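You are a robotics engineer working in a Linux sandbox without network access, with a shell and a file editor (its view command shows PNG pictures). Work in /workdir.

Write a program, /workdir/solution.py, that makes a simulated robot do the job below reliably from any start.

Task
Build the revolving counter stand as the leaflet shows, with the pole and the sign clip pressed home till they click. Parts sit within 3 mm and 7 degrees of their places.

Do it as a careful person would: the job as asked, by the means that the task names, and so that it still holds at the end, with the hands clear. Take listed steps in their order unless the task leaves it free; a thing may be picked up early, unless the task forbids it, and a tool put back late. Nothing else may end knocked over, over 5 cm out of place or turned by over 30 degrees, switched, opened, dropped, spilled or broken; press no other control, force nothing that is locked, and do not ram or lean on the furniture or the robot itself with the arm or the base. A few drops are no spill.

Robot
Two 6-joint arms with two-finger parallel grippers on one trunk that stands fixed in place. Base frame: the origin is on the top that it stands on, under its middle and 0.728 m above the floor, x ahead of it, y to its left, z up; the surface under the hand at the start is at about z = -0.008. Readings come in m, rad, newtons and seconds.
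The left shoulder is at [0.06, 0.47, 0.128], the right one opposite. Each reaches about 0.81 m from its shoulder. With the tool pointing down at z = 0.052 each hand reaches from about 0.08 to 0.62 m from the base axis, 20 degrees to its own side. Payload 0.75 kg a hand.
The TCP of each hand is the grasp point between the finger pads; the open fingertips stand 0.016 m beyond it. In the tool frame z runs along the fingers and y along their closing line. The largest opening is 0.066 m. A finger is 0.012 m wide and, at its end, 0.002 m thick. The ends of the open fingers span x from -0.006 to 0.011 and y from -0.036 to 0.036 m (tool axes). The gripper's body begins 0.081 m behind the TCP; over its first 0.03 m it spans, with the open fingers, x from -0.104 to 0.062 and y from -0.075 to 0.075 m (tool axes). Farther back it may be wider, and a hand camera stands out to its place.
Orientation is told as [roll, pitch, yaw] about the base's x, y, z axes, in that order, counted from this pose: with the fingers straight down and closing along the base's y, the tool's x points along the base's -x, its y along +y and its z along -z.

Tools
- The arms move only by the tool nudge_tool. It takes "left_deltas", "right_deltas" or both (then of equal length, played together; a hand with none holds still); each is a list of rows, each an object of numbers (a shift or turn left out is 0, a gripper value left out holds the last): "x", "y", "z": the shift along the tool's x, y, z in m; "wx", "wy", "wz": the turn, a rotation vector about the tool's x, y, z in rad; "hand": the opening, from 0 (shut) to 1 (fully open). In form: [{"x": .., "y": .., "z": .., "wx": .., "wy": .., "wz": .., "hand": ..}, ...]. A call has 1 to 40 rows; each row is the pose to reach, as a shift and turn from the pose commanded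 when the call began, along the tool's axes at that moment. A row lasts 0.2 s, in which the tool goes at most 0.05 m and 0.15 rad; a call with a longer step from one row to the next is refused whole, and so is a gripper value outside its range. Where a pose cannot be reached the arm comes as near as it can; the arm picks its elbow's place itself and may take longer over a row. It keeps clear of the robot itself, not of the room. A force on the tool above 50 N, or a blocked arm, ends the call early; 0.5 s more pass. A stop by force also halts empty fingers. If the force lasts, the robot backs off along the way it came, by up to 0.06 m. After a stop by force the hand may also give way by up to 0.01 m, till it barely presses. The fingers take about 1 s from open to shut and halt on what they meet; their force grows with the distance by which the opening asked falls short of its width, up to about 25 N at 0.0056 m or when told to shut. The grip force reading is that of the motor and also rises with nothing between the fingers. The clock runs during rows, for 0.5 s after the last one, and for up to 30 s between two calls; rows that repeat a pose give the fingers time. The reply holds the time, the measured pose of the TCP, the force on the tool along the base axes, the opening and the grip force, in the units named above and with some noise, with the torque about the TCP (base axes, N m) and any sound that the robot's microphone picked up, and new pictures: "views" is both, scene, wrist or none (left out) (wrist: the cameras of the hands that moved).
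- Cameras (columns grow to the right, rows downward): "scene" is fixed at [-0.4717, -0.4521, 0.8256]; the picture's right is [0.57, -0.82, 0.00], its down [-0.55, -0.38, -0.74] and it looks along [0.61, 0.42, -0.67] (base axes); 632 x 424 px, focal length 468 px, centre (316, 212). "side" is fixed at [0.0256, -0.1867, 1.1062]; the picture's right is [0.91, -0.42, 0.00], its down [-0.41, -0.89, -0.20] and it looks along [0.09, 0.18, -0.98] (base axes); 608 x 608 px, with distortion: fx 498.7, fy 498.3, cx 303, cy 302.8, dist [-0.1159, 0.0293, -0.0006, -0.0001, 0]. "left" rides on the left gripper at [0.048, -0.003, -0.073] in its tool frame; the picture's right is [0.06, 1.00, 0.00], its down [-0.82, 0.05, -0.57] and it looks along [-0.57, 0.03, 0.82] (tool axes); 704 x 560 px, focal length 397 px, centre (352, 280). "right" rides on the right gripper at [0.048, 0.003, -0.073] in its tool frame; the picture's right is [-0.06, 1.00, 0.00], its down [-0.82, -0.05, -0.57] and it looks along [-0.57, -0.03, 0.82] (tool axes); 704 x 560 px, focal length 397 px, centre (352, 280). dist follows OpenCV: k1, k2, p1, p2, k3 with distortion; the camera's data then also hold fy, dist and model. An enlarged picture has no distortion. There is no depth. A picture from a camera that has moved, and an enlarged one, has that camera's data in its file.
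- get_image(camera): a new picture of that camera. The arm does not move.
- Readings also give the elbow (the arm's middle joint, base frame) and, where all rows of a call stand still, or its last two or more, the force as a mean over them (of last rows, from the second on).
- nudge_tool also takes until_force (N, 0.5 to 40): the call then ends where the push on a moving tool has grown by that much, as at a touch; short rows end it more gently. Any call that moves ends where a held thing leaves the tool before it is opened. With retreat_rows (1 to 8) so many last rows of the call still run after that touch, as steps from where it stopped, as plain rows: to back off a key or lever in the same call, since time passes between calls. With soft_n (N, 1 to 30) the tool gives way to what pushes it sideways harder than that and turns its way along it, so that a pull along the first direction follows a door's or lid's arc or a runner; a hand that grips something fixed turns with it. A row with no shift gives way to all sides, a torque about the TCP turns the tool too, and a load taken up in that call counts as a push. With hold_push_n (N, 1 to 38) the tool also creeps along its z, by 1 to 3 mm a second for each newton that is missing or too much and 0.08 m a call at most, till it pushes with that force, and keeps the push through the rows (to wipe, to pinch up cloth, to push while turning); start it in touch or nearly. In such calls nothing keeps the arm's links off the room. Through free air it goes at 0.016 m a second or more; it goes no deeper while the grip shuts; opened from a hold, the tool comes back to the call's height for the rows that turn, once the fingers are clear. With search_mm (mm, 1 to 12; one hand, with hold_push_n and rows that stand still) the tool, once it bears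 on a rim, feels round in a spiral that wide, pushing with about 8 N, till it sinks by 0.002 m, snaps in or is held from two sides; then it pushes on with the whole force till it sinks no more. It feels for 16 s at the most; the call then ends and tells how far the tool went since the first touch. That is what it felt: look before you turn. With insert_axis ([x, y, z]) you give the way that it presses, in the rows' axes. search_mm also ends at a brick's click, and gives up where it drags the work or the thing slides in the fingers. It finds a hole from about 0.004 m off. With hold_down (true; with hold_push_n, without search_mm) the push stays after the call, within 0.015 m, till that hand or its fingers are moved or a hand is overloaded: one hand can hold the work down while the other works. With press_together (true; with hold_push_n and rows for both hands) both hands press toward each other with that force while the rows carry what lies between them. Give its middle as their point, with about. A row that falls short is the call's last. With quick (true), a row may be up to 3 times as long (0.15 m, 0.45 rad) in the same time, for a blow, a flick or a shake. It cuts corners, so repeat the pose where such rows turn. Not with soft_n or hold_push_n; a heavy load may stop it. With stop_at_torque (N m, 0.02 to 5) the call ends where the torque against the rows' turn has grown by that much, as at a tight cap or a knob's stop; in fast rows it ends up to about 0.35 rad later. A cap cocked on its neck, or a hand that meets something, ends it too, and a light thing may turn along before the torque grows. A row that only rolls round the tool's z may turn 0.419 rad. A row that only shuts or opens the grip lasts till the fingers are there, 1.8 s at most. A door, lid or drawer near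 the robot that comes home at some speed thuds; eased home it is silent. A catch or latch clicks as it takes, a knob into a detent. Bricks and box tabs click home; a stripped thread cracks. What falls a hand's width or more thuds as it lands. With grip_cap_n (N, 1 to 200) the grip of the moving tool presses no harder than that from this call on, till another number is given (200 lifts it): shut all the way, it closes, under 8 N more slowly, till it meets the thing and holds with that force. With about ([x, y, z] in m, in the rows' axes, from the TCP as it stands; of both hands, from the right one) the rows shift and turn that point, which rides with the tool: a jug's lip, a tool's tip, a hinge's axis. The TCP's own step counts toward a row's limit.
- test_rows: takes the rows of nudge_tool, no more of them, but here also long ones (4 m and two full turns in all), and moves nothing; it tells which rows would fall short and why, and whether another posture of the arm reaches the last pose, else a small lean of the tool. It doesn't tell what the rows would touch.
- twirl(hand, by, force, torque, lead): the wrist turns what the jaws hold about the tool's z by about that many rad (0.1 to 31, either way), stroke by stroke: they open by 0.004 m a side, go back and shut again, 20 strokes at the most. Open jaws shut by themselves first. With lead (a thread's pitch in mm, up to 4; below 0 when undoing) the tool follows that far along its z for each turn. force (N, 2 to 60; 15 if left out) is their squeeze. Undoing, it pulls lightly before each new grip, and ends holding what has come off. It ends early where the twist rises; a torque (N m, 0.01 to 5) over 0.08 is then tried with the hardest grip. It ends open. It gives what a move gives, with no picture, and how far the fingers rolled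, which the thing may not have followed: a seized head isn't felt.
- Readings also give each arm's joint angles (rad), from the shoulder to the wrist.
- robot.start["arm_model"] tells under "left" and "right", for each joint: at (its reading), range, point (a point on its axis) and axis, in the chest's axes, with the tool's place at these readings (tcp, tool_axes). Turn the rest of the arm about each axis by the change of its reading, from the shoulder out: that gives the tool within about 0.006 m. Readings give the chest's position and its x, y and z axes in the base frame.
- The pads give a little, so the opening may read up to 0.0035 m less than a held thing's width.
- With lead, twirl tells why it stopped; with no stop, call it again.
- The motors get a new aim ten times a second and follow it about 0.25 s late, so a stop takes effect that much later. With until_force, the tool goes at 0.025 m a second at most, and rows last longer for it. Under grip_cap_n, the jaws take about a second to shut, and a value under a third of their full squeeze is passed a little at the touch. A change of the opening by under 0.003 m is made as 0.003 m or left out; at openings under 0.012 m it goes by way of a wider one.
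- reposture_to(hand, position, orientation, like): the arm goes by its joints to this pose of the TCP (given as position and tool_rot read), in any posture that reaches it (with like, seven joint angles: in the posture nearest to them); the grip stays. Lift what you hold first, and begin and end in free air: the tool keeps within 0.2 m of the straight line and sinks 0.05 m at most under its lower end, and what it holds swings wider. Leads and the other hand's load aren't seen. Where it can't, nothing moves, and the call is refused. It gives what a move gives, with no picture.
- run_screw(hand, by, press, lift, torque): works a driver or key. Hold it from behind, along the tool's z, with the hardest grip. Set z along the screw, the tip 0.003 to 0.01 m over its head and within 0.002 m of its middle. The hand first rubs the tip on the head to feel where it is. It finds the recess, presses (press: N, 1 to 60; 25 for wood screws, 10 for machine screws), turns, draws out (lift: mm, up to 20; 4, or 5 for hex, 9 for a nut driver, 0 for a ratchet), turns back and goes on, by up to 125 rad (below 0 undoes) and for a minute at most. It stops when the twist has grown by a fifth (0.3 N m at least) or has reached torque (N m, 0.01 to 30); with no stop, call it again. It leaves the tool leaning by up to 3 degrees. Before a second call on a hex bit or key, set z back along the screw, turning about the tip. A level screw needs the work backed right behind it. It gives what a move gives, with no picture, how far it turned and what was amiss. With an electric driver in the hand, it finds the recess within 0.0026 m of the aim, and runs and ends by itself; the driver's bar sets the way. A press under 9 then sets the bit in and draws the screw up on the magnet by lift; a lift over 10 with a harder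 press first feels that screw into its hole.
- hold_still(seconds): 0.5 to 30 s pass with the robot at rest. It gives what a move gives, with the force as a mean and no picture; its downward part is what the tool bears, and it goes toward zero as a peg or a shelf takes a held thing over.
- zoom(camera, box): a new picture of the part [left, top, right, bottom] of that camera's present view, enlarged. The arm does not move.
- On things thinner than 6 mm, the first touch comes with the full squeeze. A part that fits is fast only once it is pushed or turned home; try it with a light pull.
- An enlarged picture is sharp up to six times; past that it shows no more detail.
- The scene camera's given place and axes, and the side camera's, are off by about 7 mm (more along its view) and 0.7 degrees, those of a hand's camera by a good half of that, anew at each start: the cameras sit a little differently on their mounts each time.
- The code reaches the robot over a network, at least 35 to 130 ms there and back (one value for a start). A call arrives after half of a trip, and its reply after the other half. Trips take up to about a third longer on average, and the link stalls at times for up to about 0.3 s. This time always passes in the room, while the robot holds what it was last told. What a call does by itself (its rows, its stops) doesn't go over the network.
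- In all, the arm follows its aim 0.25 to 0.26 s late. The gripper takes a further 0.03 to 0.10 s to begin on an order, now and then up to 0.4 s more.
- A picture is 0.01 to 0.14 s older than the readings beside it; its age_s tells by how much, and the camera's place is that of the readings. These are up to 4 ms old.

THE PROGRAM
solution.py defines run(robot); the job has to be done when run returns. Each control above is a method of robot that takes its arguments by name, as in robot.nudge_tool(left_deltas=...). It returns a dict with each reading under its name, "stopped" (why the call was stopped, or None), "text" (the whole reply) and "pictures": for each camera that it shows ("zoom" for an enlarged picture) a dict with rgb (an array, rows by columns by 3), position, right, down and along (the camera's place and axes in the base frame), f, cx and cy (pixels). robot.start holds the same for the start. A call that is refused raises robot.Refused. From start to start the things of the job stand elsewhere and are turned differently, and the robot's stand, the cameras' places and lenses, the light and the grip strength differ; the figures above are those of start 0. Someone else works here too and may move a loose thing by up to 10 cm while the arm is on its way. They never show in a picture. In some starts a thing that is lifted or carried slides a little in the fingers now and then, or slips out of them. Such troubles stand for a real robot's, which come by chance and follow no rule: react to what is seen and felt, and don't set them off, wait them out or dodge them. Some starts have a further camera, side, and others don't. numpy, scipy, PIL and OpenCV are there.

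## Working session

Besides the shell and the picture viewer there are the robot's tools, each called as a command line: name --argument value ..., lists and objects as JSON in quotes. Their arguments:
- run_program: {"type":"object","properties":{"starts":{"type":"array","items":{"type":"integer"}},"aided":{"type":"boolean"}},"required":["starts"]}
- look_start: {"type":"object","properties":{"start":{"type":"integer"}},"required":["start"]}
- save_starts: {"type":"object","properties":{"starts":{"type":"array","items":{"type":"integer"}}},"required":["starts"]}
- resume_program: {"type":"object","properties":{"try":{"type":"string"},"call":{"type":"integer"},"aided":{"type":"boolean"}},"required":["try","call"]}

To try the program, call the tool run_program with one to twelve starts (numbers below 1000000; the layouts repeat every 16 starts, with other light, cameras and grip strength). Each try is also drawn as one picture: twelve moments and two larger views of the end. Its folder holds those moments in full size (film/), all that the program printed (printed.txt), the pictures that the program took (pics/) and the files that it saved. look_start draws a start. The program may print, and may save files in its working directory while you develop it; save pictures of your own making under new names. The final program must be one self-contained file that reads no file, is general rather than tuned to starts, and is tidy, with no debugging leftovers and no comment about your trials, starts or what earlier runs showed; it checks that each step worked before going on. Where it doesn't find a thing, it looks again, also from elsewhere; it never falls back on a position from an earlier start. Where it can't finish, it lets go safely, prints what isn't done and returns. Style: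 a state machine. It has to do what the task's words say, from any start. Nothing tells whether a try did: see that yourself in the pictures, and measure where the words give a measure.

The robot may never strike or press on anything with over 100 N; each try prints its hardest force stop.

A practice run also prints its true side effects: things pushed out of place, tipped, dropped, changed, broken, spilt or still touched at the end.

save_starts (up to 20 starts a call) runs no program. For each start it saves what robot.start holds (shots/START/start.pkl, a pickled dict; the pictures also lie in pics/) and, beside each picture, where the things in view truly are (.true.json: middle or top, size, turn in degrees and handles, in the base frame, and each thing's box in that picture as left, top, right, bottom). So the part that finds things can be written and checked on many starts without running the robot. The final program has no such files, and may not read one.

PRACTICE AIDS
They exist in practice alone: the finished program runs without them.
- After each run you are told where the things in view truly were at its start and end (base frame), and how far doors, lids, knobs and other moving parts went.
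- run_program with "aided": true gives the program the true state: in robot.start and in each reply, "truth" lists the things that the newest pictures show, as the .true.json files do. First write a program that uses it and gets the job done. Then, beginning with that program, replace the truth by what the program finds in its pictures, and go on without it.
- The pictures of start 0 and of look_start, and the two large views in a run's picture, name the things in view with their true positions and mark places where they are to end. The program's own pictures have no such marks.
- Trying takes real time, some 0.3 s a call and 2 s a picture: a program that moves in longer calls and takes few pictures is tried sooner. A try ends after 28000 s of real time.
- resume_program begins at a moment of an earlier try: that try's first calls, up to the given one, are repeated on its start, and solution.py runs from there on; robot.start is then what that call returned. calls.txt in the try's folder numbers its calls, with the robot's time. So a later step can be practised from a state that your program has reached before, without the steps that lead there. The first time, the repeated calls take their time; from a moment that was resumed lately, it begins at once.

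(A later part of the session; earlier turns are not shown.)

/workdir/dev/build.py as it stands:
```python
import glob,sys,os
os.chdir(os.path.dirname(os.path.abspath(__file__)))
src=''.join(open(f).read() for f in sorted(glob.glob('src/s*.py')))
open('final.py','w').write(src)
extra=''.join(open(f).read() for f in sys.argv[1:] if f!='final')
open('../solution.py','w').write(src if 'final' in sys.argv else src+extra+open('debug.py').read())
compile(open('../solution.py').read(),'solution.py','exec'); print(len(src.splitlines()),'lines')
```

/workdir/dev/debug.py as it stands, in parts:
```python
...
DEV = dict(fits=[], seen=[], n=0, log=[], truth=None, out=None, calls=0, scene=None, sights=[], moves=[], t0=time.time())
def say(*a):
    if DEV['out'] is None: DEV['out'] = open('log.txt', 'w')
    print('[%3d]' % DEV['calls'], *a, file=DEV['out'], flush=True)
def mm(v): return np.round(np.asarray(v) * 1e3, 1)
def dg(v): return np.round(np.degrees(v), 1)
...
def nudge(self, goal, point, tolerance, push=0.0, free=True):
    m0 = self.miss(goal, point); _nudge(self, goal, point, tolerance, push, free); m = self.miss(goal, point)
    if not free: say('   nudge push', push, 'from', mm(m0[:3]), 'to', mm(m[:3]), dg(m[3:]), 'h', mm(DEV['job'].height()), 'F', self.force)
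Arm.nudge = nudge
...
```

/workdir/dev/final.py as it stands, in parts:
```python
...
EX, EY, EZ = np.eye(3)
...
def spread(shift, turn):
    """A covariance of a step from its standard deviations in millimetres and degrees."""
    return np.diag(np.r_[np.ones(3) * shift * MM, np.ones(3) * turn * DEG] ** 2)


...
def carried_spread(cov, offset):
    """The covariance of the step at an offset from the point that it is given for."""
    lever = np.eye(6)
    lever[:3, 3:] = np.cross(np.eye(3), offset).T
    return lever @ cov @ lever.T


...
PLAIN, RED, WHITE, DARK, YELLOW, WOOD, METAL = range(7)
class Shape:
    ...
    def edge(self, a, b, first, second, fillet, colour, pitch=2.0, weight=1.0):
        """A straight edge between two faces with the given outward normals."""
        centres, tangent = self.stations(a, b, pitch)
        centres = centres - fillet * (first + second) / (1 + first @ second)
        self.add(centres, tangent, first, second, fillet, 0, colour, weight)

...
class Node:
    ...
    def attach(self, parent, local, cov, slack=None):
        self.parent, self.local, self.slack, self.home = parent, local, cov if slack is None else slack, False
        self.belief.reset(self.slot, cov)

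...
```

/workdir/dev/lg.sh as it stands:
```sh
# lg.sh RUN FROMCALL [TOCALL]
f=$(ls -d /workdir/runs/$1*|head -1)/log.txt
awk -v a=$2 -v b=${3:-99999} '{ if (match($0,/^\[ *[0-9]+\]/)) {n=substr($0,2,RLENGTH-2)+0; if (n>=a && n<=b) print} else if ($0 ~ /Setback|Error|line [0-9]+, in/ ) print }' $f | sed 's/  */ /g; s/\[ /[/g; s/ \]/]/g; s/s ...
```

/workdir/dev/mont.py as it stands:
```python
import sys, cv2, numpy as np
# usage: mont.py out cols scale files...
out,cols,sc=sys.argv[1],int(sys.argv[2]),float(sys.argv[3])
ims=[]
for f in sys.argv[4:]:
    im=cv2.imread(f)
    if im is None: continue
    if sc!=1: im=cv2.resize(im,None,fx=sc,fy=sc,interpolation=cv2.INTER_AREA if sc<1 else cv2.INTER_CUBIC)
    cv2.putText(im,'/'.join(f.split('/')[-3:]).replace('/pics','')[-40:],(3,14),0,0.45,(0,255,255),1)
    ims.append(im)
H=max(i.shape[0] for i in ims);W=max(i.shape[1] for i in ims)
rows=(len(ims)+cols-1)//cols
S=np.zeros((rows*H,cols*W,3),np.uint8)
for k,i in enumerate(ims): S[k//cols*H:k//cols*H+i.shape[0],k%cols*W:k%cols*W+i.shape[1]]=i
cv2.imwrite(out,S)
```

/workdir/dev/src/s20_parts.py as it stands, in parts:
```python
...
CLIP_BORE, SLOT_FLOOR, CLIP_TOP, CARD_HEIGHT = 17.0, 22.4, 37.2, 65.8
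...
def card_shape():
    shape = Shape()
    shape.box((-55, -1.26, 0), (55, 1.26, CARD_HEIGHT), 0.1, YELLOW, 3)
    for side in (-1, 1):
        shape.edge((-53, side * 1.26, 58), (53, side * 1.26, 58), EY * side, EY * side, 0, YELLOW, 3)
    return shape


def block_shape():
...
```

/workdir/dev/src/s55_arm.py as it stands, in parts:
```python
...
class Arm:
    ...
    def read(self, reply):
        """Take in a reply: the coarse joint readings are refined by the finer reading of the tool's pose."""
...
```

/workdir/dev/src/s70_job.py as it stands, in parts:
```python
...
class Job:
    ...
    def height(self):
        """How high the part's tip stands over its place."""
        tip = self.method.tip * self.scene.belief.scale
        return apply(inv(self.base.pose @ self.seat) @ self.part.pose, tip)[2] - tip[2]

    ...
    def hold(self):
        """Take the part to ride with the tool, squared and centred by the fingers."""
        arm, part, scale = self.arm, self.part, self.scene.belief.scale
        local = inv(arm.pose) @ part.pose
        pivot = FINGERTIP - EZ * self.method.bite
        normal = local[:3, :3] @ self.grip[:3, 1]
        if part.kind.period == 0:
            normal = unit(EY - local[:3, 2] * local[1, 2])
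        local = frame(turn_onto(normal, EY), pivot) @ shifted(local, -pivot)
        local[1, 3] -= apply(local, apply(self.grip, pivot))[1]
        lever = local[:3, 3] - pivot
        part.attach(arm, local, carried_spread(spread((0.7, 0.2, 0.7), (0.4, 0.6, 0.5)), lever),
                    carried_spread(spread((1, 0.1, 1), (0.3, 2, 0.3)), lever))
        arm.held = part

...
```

View /workdir/runs/016_start0/film.png

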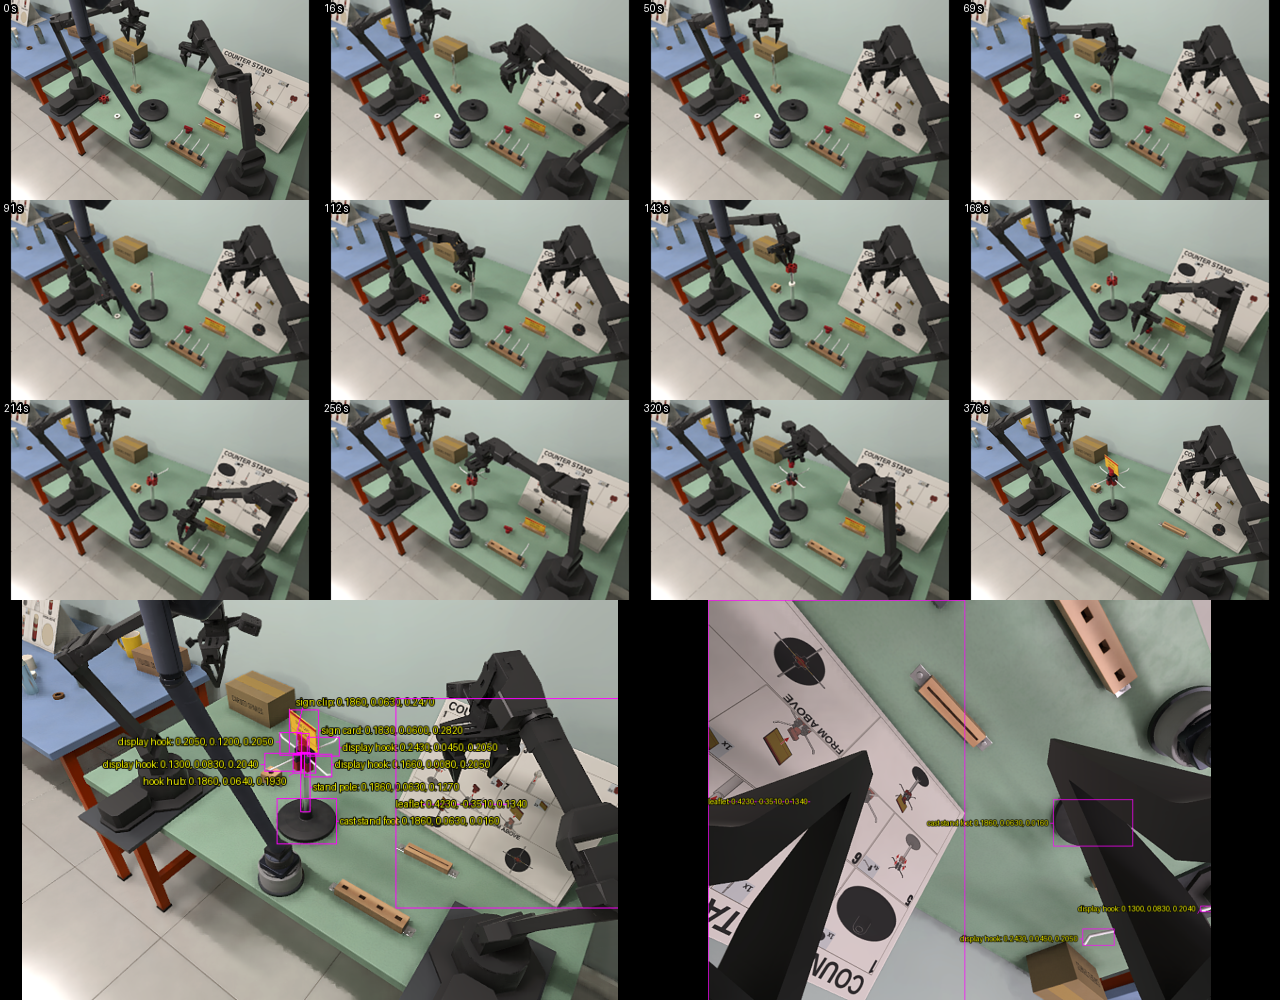

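```bash
cd /workdir/dev; bash lg.sh 016 171 | grep -v "glide miss\|settle 0" | awk 'NR>60' ; python3 - <<'E'
import pickle
s,log,_=pickle.load(open('/workdir/runs/016_start0/rec.pkl','rb'))
for n,k,r in log[-6:]:
    if r.get('truth'):
        for e in r['truth']: print(e)
E
```

```text
[222] nudge push 0.0 from [-0.2 0.2 -4.] to [-0.2 0. 0.6] [0.1 -0.3 0.2] h 14.5 F [1.7 9.4 5.6]
[223] nudge push 0.0 from [-0.2 0. -4.] to [0.5 0.2 0.5] [0.2 -0.3 -0.1] h 10.0 F [1.6 11.1 6.5]
[224] nudge push 0.0 from [0.5 0.2 -4.] to [0.3 0.1 -0.7] [0.5 -0.2 -0.4] h 6.6 F [-1.7 -8.8 -2.]
[224] == lower hook
[225] nudge push 0.0 from [0.3 0.1 -4.] to [0.7 0.5 2.] [1.4 -0.4 -0.4] h 0.6 F [-1.7 -13.7 -6.3]
[226] nudge push 0.0 from [0.8 0.4 -4.] to [0.2 0. -2.8] [0.6 -0.4 -0.] h -0.5 F [4.1 18.6 6.]
[227] nudge push 0.0 from [0.2 0. -4.] to [0.2 -0.2 -4.] [0. -0.2 -0.2] h -0.5 F [1.1 6.3 5.5]
[227] == release hook
[228] fingers 30.8 -> 30.8
[229] == check hook
[230] v057 r hub 0.80 n 123 sur 0.7 moved [-0.5 -0.1 0.6] [0.1 0. 0.1] off [1. 5.4 -1.9] s 0.9309
[230] v057 r hook 0.81 n 71 sur 1.0 moved [0.1 0. -0.8] [0.3 -0.4 -0.3] off [0.6 5. 0.1] s 0.9308
[230] == choose hook
[230] == approach sign clip
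[232] v058 r sign clip 0.88 n 184 sur 1.5 moved [-0.4 -0.7 -0.] [-0.2 -0.1 -0.4] off [4.7 3.6 -0.2] s 0.9308
[232] == grasp sign clip
[234] v059 r sign clip 0.90 n 182 sur 1.3 moved [0.3 0.1 0.6] [-0.1 0.1 -0.] off [4.8 3.6 -0.4] s 0.9308
[236] fingers 0.0 -> 9.5
[236] == lift sign clip
[238] v060 r sign clip 0.84 n 170 sur 1.2 moved [-0.3 0. 0.5] [-0.2 0.1 -0.2] off [5.2 3.7 0.] s 0.9307
[238] == carry sign clip
[240] v061 r pole 0.75 n 56 sur 0.7 moved [0.2 -0.9 -0.1] [0.2 -0. -0.1] off [0.7 5.6 -1.3] s 0.9307
[240] v061 r sign clip 0.81 n 170 sur 0.9 moved [0.1 -0. -0.1] [0.2 0.1 0.1] off [0.2 4.8 -2.3] s 0.9308
[241] == enter sign clip
[242] v062 r pole 0.86 n 39 sur 0.7 moved [-0. -0.4 -0.4] [0.1 -0. -0.1] off [0.7 5.4 -1.2] s 0.9308
[242] v062 r sign clip 0.80 n 171 sur 0.5 moved [0.1 -0. -0.1] [0.1 0. 0.] off [0.1 4.6 -2.4] s 0.9308
[244] settle 2 from [1.5 -0.9 -5.2] to [0.9 0. 0.7] [0.4 0.1 0.3]
[245] nudge push 0.0 from [0.9 0. -4.] to [0.9 0.5 -0.6] [0.3 -0.1 -0.2] h 14.8 F [4. 22. 9.4]
[246] nudge push 0.0 from [0.9 0.6 -4.] to [-0.2 0.5 1.5] [0.4 -0.1 0.3] h 9.4 F [3.5 15.5 8.6]
[247] nudge push 0.0 from [-0.2 0.5 -4.] to [0. 0.3 -0.8] [0.4 -0.1 0.3] h 6.2 F [4.6 22.3 8.8]
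[247] == lower sign clip
[248] nudge push 0.0 from [0. 0.3 -4.] to [0. 0.7 -1.6] [0.3 -0.2 0.3] h 3.8 F [4.7 22.3 8.9]
[249] nudge push 0.0 from [0. 0.7 -4.] to [0.2 0.3 -2.3] [0.1 -0. 0.2] h 2.0 F [2.7 11. 8.2]
[250] nudge push 0.0 from [0.2 0.3 -4.] to [0.2 -0.5 -4.] [-0.3 0.2 -0.1] h 2.1 F [2.4 15.5 13.4]
[251] nudge push 0.0 from [0.2 -0.5 -4.] to [0.1 -0.6 -3.9] [-0.5 0.3 -0.2] h 2.0 F [3.2 15.3 14.3]
[251] == press sign clip
[252] nudge push 8 from [0.1 -0.6 -2.] to [0.6 0.5 -2.2] [-0.5 0.3 -0.2] h 2.2 F [3. 17.5 24.1]
[253] nudge push 14 from [0.6 0.5 -2.] to [0.7 0.8 -2.] [-0.7 0.4 -0.3] h 2.2 F [4.5 20.9 31.5]
[254] nudge push 20 from [0.7 0.8 -2.] to [0.7 0.8 -1.9] [-0.7 0.3 -0.3] h 2.2 F [-1.1 -4.9 14.9]
[255] TEXT heard: snap
[255] nudge push 26 from [0.7 0.8 -2.] to [0.5 1.1 -0.8] [-0.5 0.3 -0.3] h 1.0 F [1.2 -0.4 19.6]
[256] == release sign clip
[257] fingers 28.2 -> 28.7
[258] == check sign clip
[259] shares [0.71, 0.84, 0.74]
[259] v063 r pole NOT SEEN 0.84 n 10/213
[259] v063 r sign clip 0.86 n 184 sur 0.8 moved [-0.7 0.3 -0.1] [-0.3 -0.3 -0.7] off [0.4 5.3 -3.2] s 0.9308
[259] == choose sign clip
[259] == approach sign card
[261] v064 r sign card 0.87 n 62 sur 1.9 moved [-0.3 -5.1 0.1] [1.4 -0.4 -2.7] off [6.1 4.6 0.3] s 0.9310
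[261] == grasp sign card
[263] v065 r sign card 0.84 n 36 sur 0.6 moved [-0.4 0.1 0.2] [-0.1 -0. 0.1] off [6.2 4.9 0.4] s 0.9310
[265] settle 1 from [-1.2 0.3 0.6] to [-0.6 -0.1 0.7] [0.2 0.4 -0.1]
[266] fingers 0.0 -> 1.0
[266] == lift sign card
[268] v066 r sign card 0.85 n 85 sur 1.3 moved [-0.4 -0.2 0.6] [0.1 -0.1 -0.2] off [6.8 5.6 0.1] s 0.9308
[268] == carry sign card
[270] v067 r sign clip 0.78 n 128 sur 1.7 moved [-1.9 0. -0.4] [0.2 -0.1 0.1] off [0.6 5.2 -2.6] s 0.9307
[270] v067 r sign card 0.88 n 70 sur 2.3 moved [1.1 0.1 -0.2] [-0.1 0.1 0.] off [2.5 9.2 -3.5] s 0.9308
[271] == enter sign card
[272] v068 r sign clip 0.80 n 144 sur 1.2 moved [-0. 0.1 -0.3] [0.1 0.3 0.] off [0.4 5.1 -2.4] s 0.9308
[272] v068 r sign card 0.85 n 70 sur 0.7 moved [0.2 0. -0.1] [-0. 0.1 0.] off [2.1 9.1 -3.3] s 0.9308
[275] settle 3 from [0.1 0.9 -6.1] to [-0.1 -0.3 0.4] [0.6 -0.1 0.1]
[276] nudge push 0.0 from [-0. -0.3 -4.] to [-0.7 0.5 1.] [0.6 0.2 0.1] h 11.4 F [2.8 15.8 6.]
[277] nudge push 0.0 from [-0.7 0.5 -4.] to [0.1 0.1 -0.5] [0.4 0. 0.1] h 7.8 F [-0.8 5.7 2.9]
[278] nudge push 0.0 from [0.1 0.1 -4.] to [0.1 0.3 -0.9] [0.3 0. 0.1] h 4.7 F [0.6 6.1 6.5]
[278] == lower sign card
[279] nudge push 0.0 from [0.2 0.3 -4.] to [0. 0.3 -0.6] [0.2 -0. 0.2] h 1.3 F [1.4 6.5 6.]
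[280] nudge push 0.0 from [0. 0.3 -4.] to [-0.1 -0.2 -3.2] [-0.2 0.2 0.1] h 0.5 F [2.9 10.7 9.7]
[281] nudge push 0.0 from [-0.1 -0.2 -4.] to [-0.3 -0.2 -4.2] [-0.4 0.2 0.2] h 0.8 F [3. 11.8 10.5]
[281] == release sign card
[282] fingers 26.3 -> 26.2
[283] == check sign card
[284] v069 r sign clip 0.80 n 147 sur 1.2 moved [-0.8 -0.1 0.7] [0.1 -0. -0.2] off [0.7 5.9 -2.4] s 0.9308
[284] v069 r sign card 0.76 n 64 sur 1.8 moved [0.2 0. 0.2] [1.2 -1.6 -1.8] off [2. 8.5 -3.5] s 0.9308
[284] == choose sign card
[284] == finish sign card
[285] scale 0.9308 +- 0.0013 table -7.6
[285] left offsets [0.1 -0.3 0.3 1.2 0.1 2.5] flex [0. 1.4 0.5 -2.6 -8.1 0.] learned [0.3 2.8 1.5 -0.9 -2. -0.4] [-0.5 -2.6 0.5 -0.6 -1.6 -0.8]
[285] right offsets [0.2 1.4 -1.2 0.5 -0.6 -2.8] flex [0. -0.4 -1.1 4.1 -0.8 0.] learned [0.5 -0.2 0.9 2.8 -0.9 -0.6] [-2.2 0.6 -0. 0.3 -1. 0.3]
[285] foot [187.3 69.6 -7.4] yaw 0.0 tilt [-0. 0.1] off [1.2 6.7 -0.2]
[285] hook [180.4 50.4 203.5] yaw -108.8 tilt [-0.9 0.2] off [1.7 5.1 -0.]
[285] hook [193.4 88.3 202.9] yaw 71.1 tilt [-0.7 1.7] off [1.1 5.6 -1.6]
[285] hook [205.7 62.6 203.2] yaw -18.8 tilt [0.2 -0.2] off [-0.1 4.9 -0.5]
[285] hook [167.7 75.7 202.5] yaw 161.2 tilt [-2.9 0.5] off [0.5 5.4 -2.]
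[285] sign clip [186.8 68.9 227.3] yaw 71.6 tilt [-0.5 0.] off [0.6 5.9 -2.4]
[285] bearing ring [186.9 69.1 168.5] yaw 30.0 tilt [-0.1 -0.1] off [0.9 5.1 -0.9]
[285] sign card [186.6 68.9 247.9] yaw 71.7 tilt [-2.9 -0.8] off [2. 8.5 -3.5]
[285] hub [187. 69. 179.] yaw 161.2 tilt [-0.4 0.4] off [0.9 5.1 -1.9]
[285] pole's block [265.3 252.9 -7.] yaw 89.2 tilt [-0. 0.] off [79.2 190. -13.]
[285] pole [187.2 69.6 9.8] yaw 60.0 tilt [-0.1 -0.2] off [1. 6.2 -0.8]
[285] leaflet off [4.3 32.3] dyaw 0.2 dwidth -64.3
[285] real 366 s, cpu 36 s
{'name': 'cast stand foot', 'centre': [0.186, 0.063, 0.016], 'size': [0.16, 0.16, 0.047], 'yaw': -113.0, 'tilt': 0, 'foot_top_z': [-0.008, 0.039]}
{'name': 'bearing ring', 'centre': [0.186, 0.064, 0.175], 'size': [0.03, 0.03, 0.011], 'yaw': 161.0, 'tilt': 0, 'foot_top_z': [0.169, 0.181]}
{'name': 'hook hub', 'centre': [0.186, 0.064, 0.193], 'size': [0.053, 0.053, 0.024], 'yaw': 71.0, 'tilt': 0, 'foot_top_z': [0.18, 0.205]}
{'name': 'display hook', 'centre': [0.13, 0.083, 0.204], 'size': [0.092, 0.017, 0.036], 'yaw': 161.0, 'tilt': 3, 'foot_top_z': [0.184, 0.225]}
{'name': 'display hook', 'centre': [0.205, 0.12, 0.205], 'size': [0.092, 0.017, 0.036], 'yaw': 72.0, 'tilt': 2, 'foot_top_z': [0.185, 0.225]}
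{'name': 'display hook', 'centre': [0.243, 0.046, 0.205], 'size': [0.092, 0.017, 0.036], 'yaw': -18.0, 'tilt': 1, 'foot_top_z': [0.186, 0.225]}
{'name': 'display hook', 'centre': [0.166, 0.008, 0.205], 'size': [0.092, 0.017, 0.036], 'yaw': -109.0, 'tilt': 2, 'foot_top_z': [0.186, 0.225]}
{'name': 'sign card', 'centre': [0.184, 0.059, 0.282], 'size': [0.104, 0.002, 0.062], 'yaw': -109.0, 'tilt': 1, 'foot_top_z': [0.251, 0.314]}
{'name': 'stand pole', 'centre': [0.186, 0.064, 0.127], 'size': [0.019, 0.019, 0.235], 'yaw': -121.0, 'tilt': 0, 'foot_top_z': [0.009, 0.245]}
{'name': 'sign clip', 'centre': [0.186, 0.064, 0.247], 'size': [0.042, 0.024, 0.035], 'yaw': -109.0, 'tilt': 0, 'foot_top_z': [0.23, 0.264]}
{'name': 'cast stand foot', 'centre': [0.186, 0.063, 0.016], 'size': [0.16, 0.16, 0.047], 'yaw': -113.0, 'tilt': 0, 'foot_top_z': [-0.008, 0.039]}
{'name': 'bearing ring', 'centre': [0.186, 0.064, 0.175], 'size': [0.03, 0.03, 0.011], 'yaw': 161.0, 'tilt': 0, 'foot_top_z': [0.169, 0.181]}
{'name': 'hook hub', 'centre': [0.186, 0.064, 0.193], 'size': [0.053, 0.053, 0.024], 'yaw': 71.0, 'tilt': 0, 'foot_top_z': [0.18, 0.205]}
{'name': 'display hook', 'centre': [0.13, 0.083, 0.204], 'size': [0.092, 0.017, 0.036], 'yaw': 161.0, 'tilt': 3, 'foot_top_z': [0.184, 0.225]}
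{'name': 'display hook', 'centre': [0.205, 0.12, 0.205], 'size': [0.092, 0.017, 0.036], 'yaw': 72.0, 'tilt': 2, 'foot_top_z': [0.185, 0.225]}
{'name': 'display hook', 'centre': [0.243, 0.046, 0.205], 'size': [0.092, 0.017, 0.036], 'yaw': -18.0, 'tilt': 1, 'foot_top_z': [0.186, 0.225]}
{'name': 'display hook', 'centre': [0.167, 0.008, 0.205], 'size': [0.092, 0.017, 0.036], 'yaw': -109.0, 'tilt': 2, 'foot_top_z': [0.186, 0.225]}
{'name': 'sign card', 'centre': [0.184, 0.059, 0.282], 'size': [0.104, 0.002, 0.062], 'yaw': -109.0, 'tilt': 1, 'foot_top_z': [0.251, 0.314]}
{'name': 'stand pole', 'centre': [0.186, 0.063, 0.127], 'size': [0.019, 0.019, 0.235], 'yaw': -121.0, 'tilt': 0, 'foot_top_z': [0.009, 0.245]}
{'name': 'sign clip', 'centre': [0.186, 0.064, 0.247], 'size': [0.042, 0.024, 0.035], 'yaw': -109.0, 'tilt': 0, 'foot_top_z': [0.23, 0.264]}
{'name': 'cast stand foot', 'centre': [0.186, 0.063, 0.016], 'size': [0.16, 0.16, 0.047], 'yaw': -113.0, 'tilt': 0, 'foot_top_z': [-0.008, 0.039]}
{'name': 'bearing ring', 'centre': [0.186, 0.064, 0.175], 'size': [0.03, 0.03, 0.011], 'yaw': 161.0, 'tilt': 0, 'foot_top_z': [0.169, 0.181]}
{'name': 'hook hub', 'centre': [0.186, 0.064, 0.193], 'size': [0.053, 0.053, 0.024], 'yaw': 71.0, 'tilt': 0, 'foot_top_z': [0.18, 0.205]}
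{'name': 'display hook', 'centre': [0.13, 0.083, 0.204], 'size': [0.092, 0.017, 0.036], 'yaw': 161.0, 'tilt': 3, 'foot_top_z': [0.184, 0.225]}
{'name': 'display hook', 'centre': [0.205, 0.12, 0.205], 'size': [0.092, 0.017, 0.036], 'yaw': 72.0, 'tilt': 2, 'foot_top_z': [0.185, 0.225]}
{'name': 'display hook', 'centre': [0.243, 0.045, 0.205], 'size': [0.092, 0.017, 0.036], 'yaw': -18.0, 'tilt': 1, 'foot_top_z': [0.186, 0.225]}
{'name': 'display hook', 'centre': [0.166, 0.008, 0.205], 'size': [0.092, 0.017, 0.036], 'yaw': -109.0, 'tilt': 2, 'foot_top_z': [0.186, 0.225]}
{'name': 'sign card', 'centre': [0.183, 0.06, 0.282], 'size': [0.104, 0.002, 0.062], 'yaw': -109.0, 'tilt': 3, 'foot_top_z': [0.251, 0.313]}
{'name': 'stand pole', 'centre': [0.186, 0.063, 0.127], 'size': [0.019, 0.019, 0.235], 'yaw': -121.0, 'tilt': 0, 'foot_top_z': [0.009, 0.245]}
{'name': 'sign clip', 'centre': [0.186, 0.063, 0.247], 'size': [0.042, 0.024, 0.035], 'yaw': -109.0, 'tilt': 0, 'foot_top_z': [0.23, 0.264]}
{'name': 'cast stand foot', 'centre': [0.186, 0.063, 0.016], 'size': [0.16, 0.16, 0.047], 'yaw': -113.0, 'tilt': 0, 'foot_top_z': [-0.008, 0.039]}
{'name': 'bearing ring', 'centre': [0.186, 0.064, 0.175], 'size': [0.03, 0.03, 0.011], 'yaw': 161.0, 'tilt': 0, 'foot_top_z': [0.169, 0.181]}
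{'name': 'hook hub', 'centre': [0.186, 0.064, 0.193], 'size': [0.053, 0.053, 0.024], 'yaw': 71.0, 'tilt': 0, 'foot_top_z': [0.18, 0.205]}
{'name': 'display hook', 'centre': [0.13, 0.083, 0.204], 'size': [0.092, 0.017, 0.036], 'yaw': 161.0, 'tilt': 3, 'foot_top_z': [0.184, 0.225]}
{'name': 'display hook', 'centre': [0.205, 0.12, 0.205], 'size': [0.092, 0.017, 0.036], 'yaw': 72.0, 'tilt': 2, 'foot_top_z': [0.185, 0.225]}
{'name': 'display hook', 'centre': [0.243, 0.045, 0.205], 'size': [0.092, 0.017, 0.036], 'yaw': -18.0, 'tilt': 1, 'foot_top_z': [0.186, 0.225]}
{'name': 'display hook', 'centre': [0.166, 0.008, 0.205], 'size': [0.092, 0.017, 0.036], 'yaw': -109.0, 'tilt': 2, 'foot_top_z': [0.186, 0.225]}
{'name': 'sign card', 'centre': [0.183, 0.06, 0.282], 'size': [0.104, 0.002, 0.062], 'yaw': -109.0, 'tilt': 3, 'foot_top_z': [0.251, 0.313]}
{'name': 'stand pole', 'centre': [0.186, 0.063, 0.127], 'size': [0.019, 0.019, 0.235], 'yaw': -121.0, 'tilt': 0, 'foot_top_z': [0.009, 0.245]}
{'name': 'sign clip', 'centre': [0.186, 0.063, 0.247], 'size': [0.042, 0.024, 0.035], 'yaw': -109.0, 'tilt': 0, 'foot_top_z': [0.23, 0.264]}
{'name': 'cast stand foot', 'centre': [0.186, 0.063, 0.016], 'size': [0.16, 0.16, 0.047], 'yaw': -113.0, 'tilt': 0, 'foot_top_z': [-0.008, 0.039]}
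{'name': 'bearing ring', 'centre': [0.186, 0.064, 0.175], 'size': [0.03, 0.03, 0.011], 'yaw': 161.0, 'tilt': 0, 'foot_top_z': [0.169, 0.181]}
{'name': 'hook hub', 'centre': [0.186, 0.064, 0.193], 'size': [0.053, 0.053, 0.024], 'yaw': 71.0, 'tilt': 0, 'foot_top_z': [0.18, 0.205]}
{'name': 'display hook', 'centre': [0.13, 0.083, 0.204], 'size': [0.092, 0.017, 0.036], 'yaw': 161.0, 'tilt': 3, 'foot_top_z': [0.184, 0.225]}
{'name': 'display hook', 'centre': [0.205, 0.12, 0.205], 'size': [0.092, 0.017, 0.036], 'yaw': 72.0, 'tilt': 2, 'foot_top_z': [0.185, 0.225]}
{'name': 'display hook', 'centre': [0.243, 0.045, 0.205], 'size': [0.092, 0.017, 0.036], 'yaw': -18.0, 'tilt': 1, 'foot_top_z': [0.186, 0.225]}
{'name': 'display hook', 'centre': [0.166, 0.008, 0.205], 'size': [0.092, 0.017, 0.036], 'yaw': -109.0, 'tilt': 2, 'foot_top_z': [0.186, 0.225]}
{'name': 'sign card', 'centre': [0.183, 0.06, 0.282], 'size': [0.104, 0.002, 0.062], 'yaw': -109.0, 'tilt': 3, 'foot_top_z': [0.251, 0.313]}
{'name': 'stand pole', 'centre': [0.186, 0.063, 0.127], 'size': [0.019, 0.019, 0.235], 'yaw': -121.0, 'tilt': 0, 'foot_top_z': [0.009, 0.245]}
{'name': 'sign clip', 'centre': [0.186, 0.063, 0.247], 'size': [0.042, 0.024, 0.035], 'yaw': -109.0, 'tilt': 0, 'foot_top_z': [0.23, 0.264]}
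{'name': 'cast stand foot', 'centre': [0.186, 0.063, 0.016], 'size': [0.16, 0.16, 0.047], 'yaw': -113.0, 'tilt': 0, 'foot_top_z': [-0.008, 0.039]}
{'name': 'bearing ring', 'centre': [0.186, 0.064, 0.175], 'size': [0.03, 0.03, 0.011], 'yaw': 161.0, 'tilt': 0, 'foot_top_z': [0.169, 0.181]}
{'name': 'hook hub', 'centre': [0.186, 0.064, 0.193], 'size': [0.053, 0.053, 0.024], 'yaw': 71.0, 'tilt': 0, 'foot_top_z': [0.18, 0.205]}
{'name': 'display hook', 'centre': [0.13, 0.083, 0.204], 'size': [0.092, 0.017, 0.036], 'yaw': 161.0, 'tilt': 3, 'foot_top_z': [0.184, 0.225]}
{'name': 'display hook', 'centre': [0.205, 0.12, 0.205], 'size': [0.092, 0.017, 0.036], 'yaw': 72.0, 'tilt': 2, 'foot_top_z': [0.185, 0.225]}
{'name': 'display hook', 'centre': [0.243, 0.045, 0.205], 'size': [0.092, 0.017, 0.036], 'yaw': -18.0, 'tilt': 1, 'foot_top_z': [0.186, 0.225]}
{'name': 'display hook', 'centre': [0.166, 0.008, 0.205], 'size': [0.092, 0.017, 0.036], 'yaw': -109.0, 'tilt': 2, 'foot_top_z': [0.186, 0.225]}
{'name': 'sign card', 'centre': [0.183, 0.06, 0.282], 'size': [0.104, 0.002, 0.062], 'yaw': -109.0, 'tilt': 3, 'foot_top_z': [0.251, 0.313]}
{'name': 'stand pole', 'centre': [0.186, 0.063, 0.127], 'size': [0.019, 0.019, 0.235], 'yaw': -121.0, 'tilt': 0, 'foot_top_z': [0.009, 0.245]}
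{'name': 'sign clip', 'centre': [0.186, 0.063, 0.247], 'size': [0.042, 0.024, 0.035], 'yaw': -109.0, 'tilt': 0, 'foot_top_z': [0.23, 0.264]}
{'name': 'leaflet', 'centre': [0.423, -0.351, 0.134], 'size': [0.449, 0.206, 0.284], 'yaw': -101.0, 'tilt': 0, 'foot_top_z': [-0.008, 0.276]}
```

```bash
cd /workdir/runs/016_start0; python3 ../../dev/mont.py ../../dev/m.png 3 0.8 v064.jpg v065.jpg v066.jpg v067.jpg v068.jpg v069.jpg
```

```text
(no output)
```

View /workdir/dev/m.png

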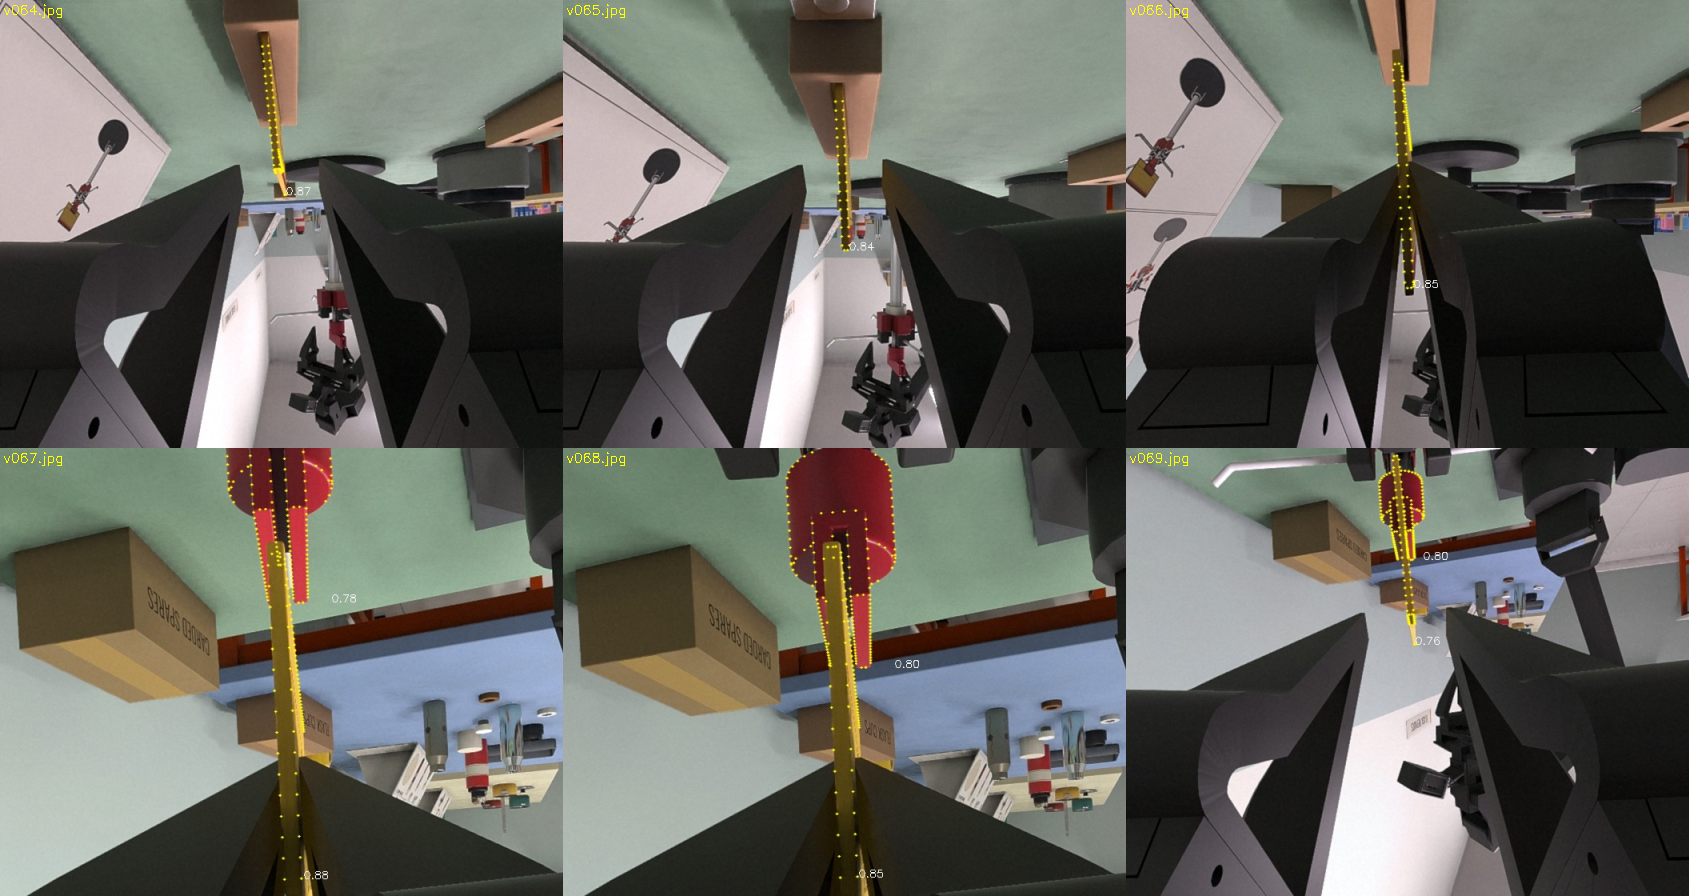

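```bash
cd /workdir/dev; python3 - <<'E'
p='src/s20_parts.py'; s=open(p).read()
s=s.replace("""        shape.edge((-53, side * 1.26, 58), (53, side * 1.26, 58), EY * side, EY * side, 0, YELLOW, 3)
""","""        shape.edge((-53, side * 1.26, 58), (53, side * 1.26, 58), EY * side, EY * side, 0, YELLOW, 3)
        for z, face in ((0, -EZ), (CARD_HEIGHT, EZ)):
            shape.edge((side * 55, -0.6, z), (side * 55, 0.6, z), EX * side, face, 0, YELLOW, 0.25, 1.5)
""")
open(p,'w').write(s)
p='src/s70_job.py'; s=open(p).read()
s=s.replace("""        part.attach(arm, local, carried_spread(spread((0.7, 0.2, 0.7), (0.4, 0.6, 0.5)), lever),
""","""        free = np.diag([1, 0, 1, 0, 1, 0])
        doubt = free @ carried_spread(self.scene.belief.doubt(part, arm), -lever) @ free
        part.attach(arm, local, carried_spread(doubt + spread((0.7, 0.2, 0.7), (0.4, 0.6, 0.5)), lever),
""")
open(p,'w').write(s)
p='debug.py'; s=open(p).read()
s=s.replace("""    if not free: say('   nudge push', push, 'from', mm(m0[:3]), 'to', mm(m[:3]), dg(m[3:]), 'h', mm(DEV['job'].height()), 'F', self.force)""",
"""    if not free: say('   nudge', push or '', 'to', mm(m[:3]), dg(m[3:]), 'h', mm(DEV['job'].height()), 'F', self.force.round())""")
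open(p,'w').write(s)
E
python3 build.py
```

```text
1726 lines
```

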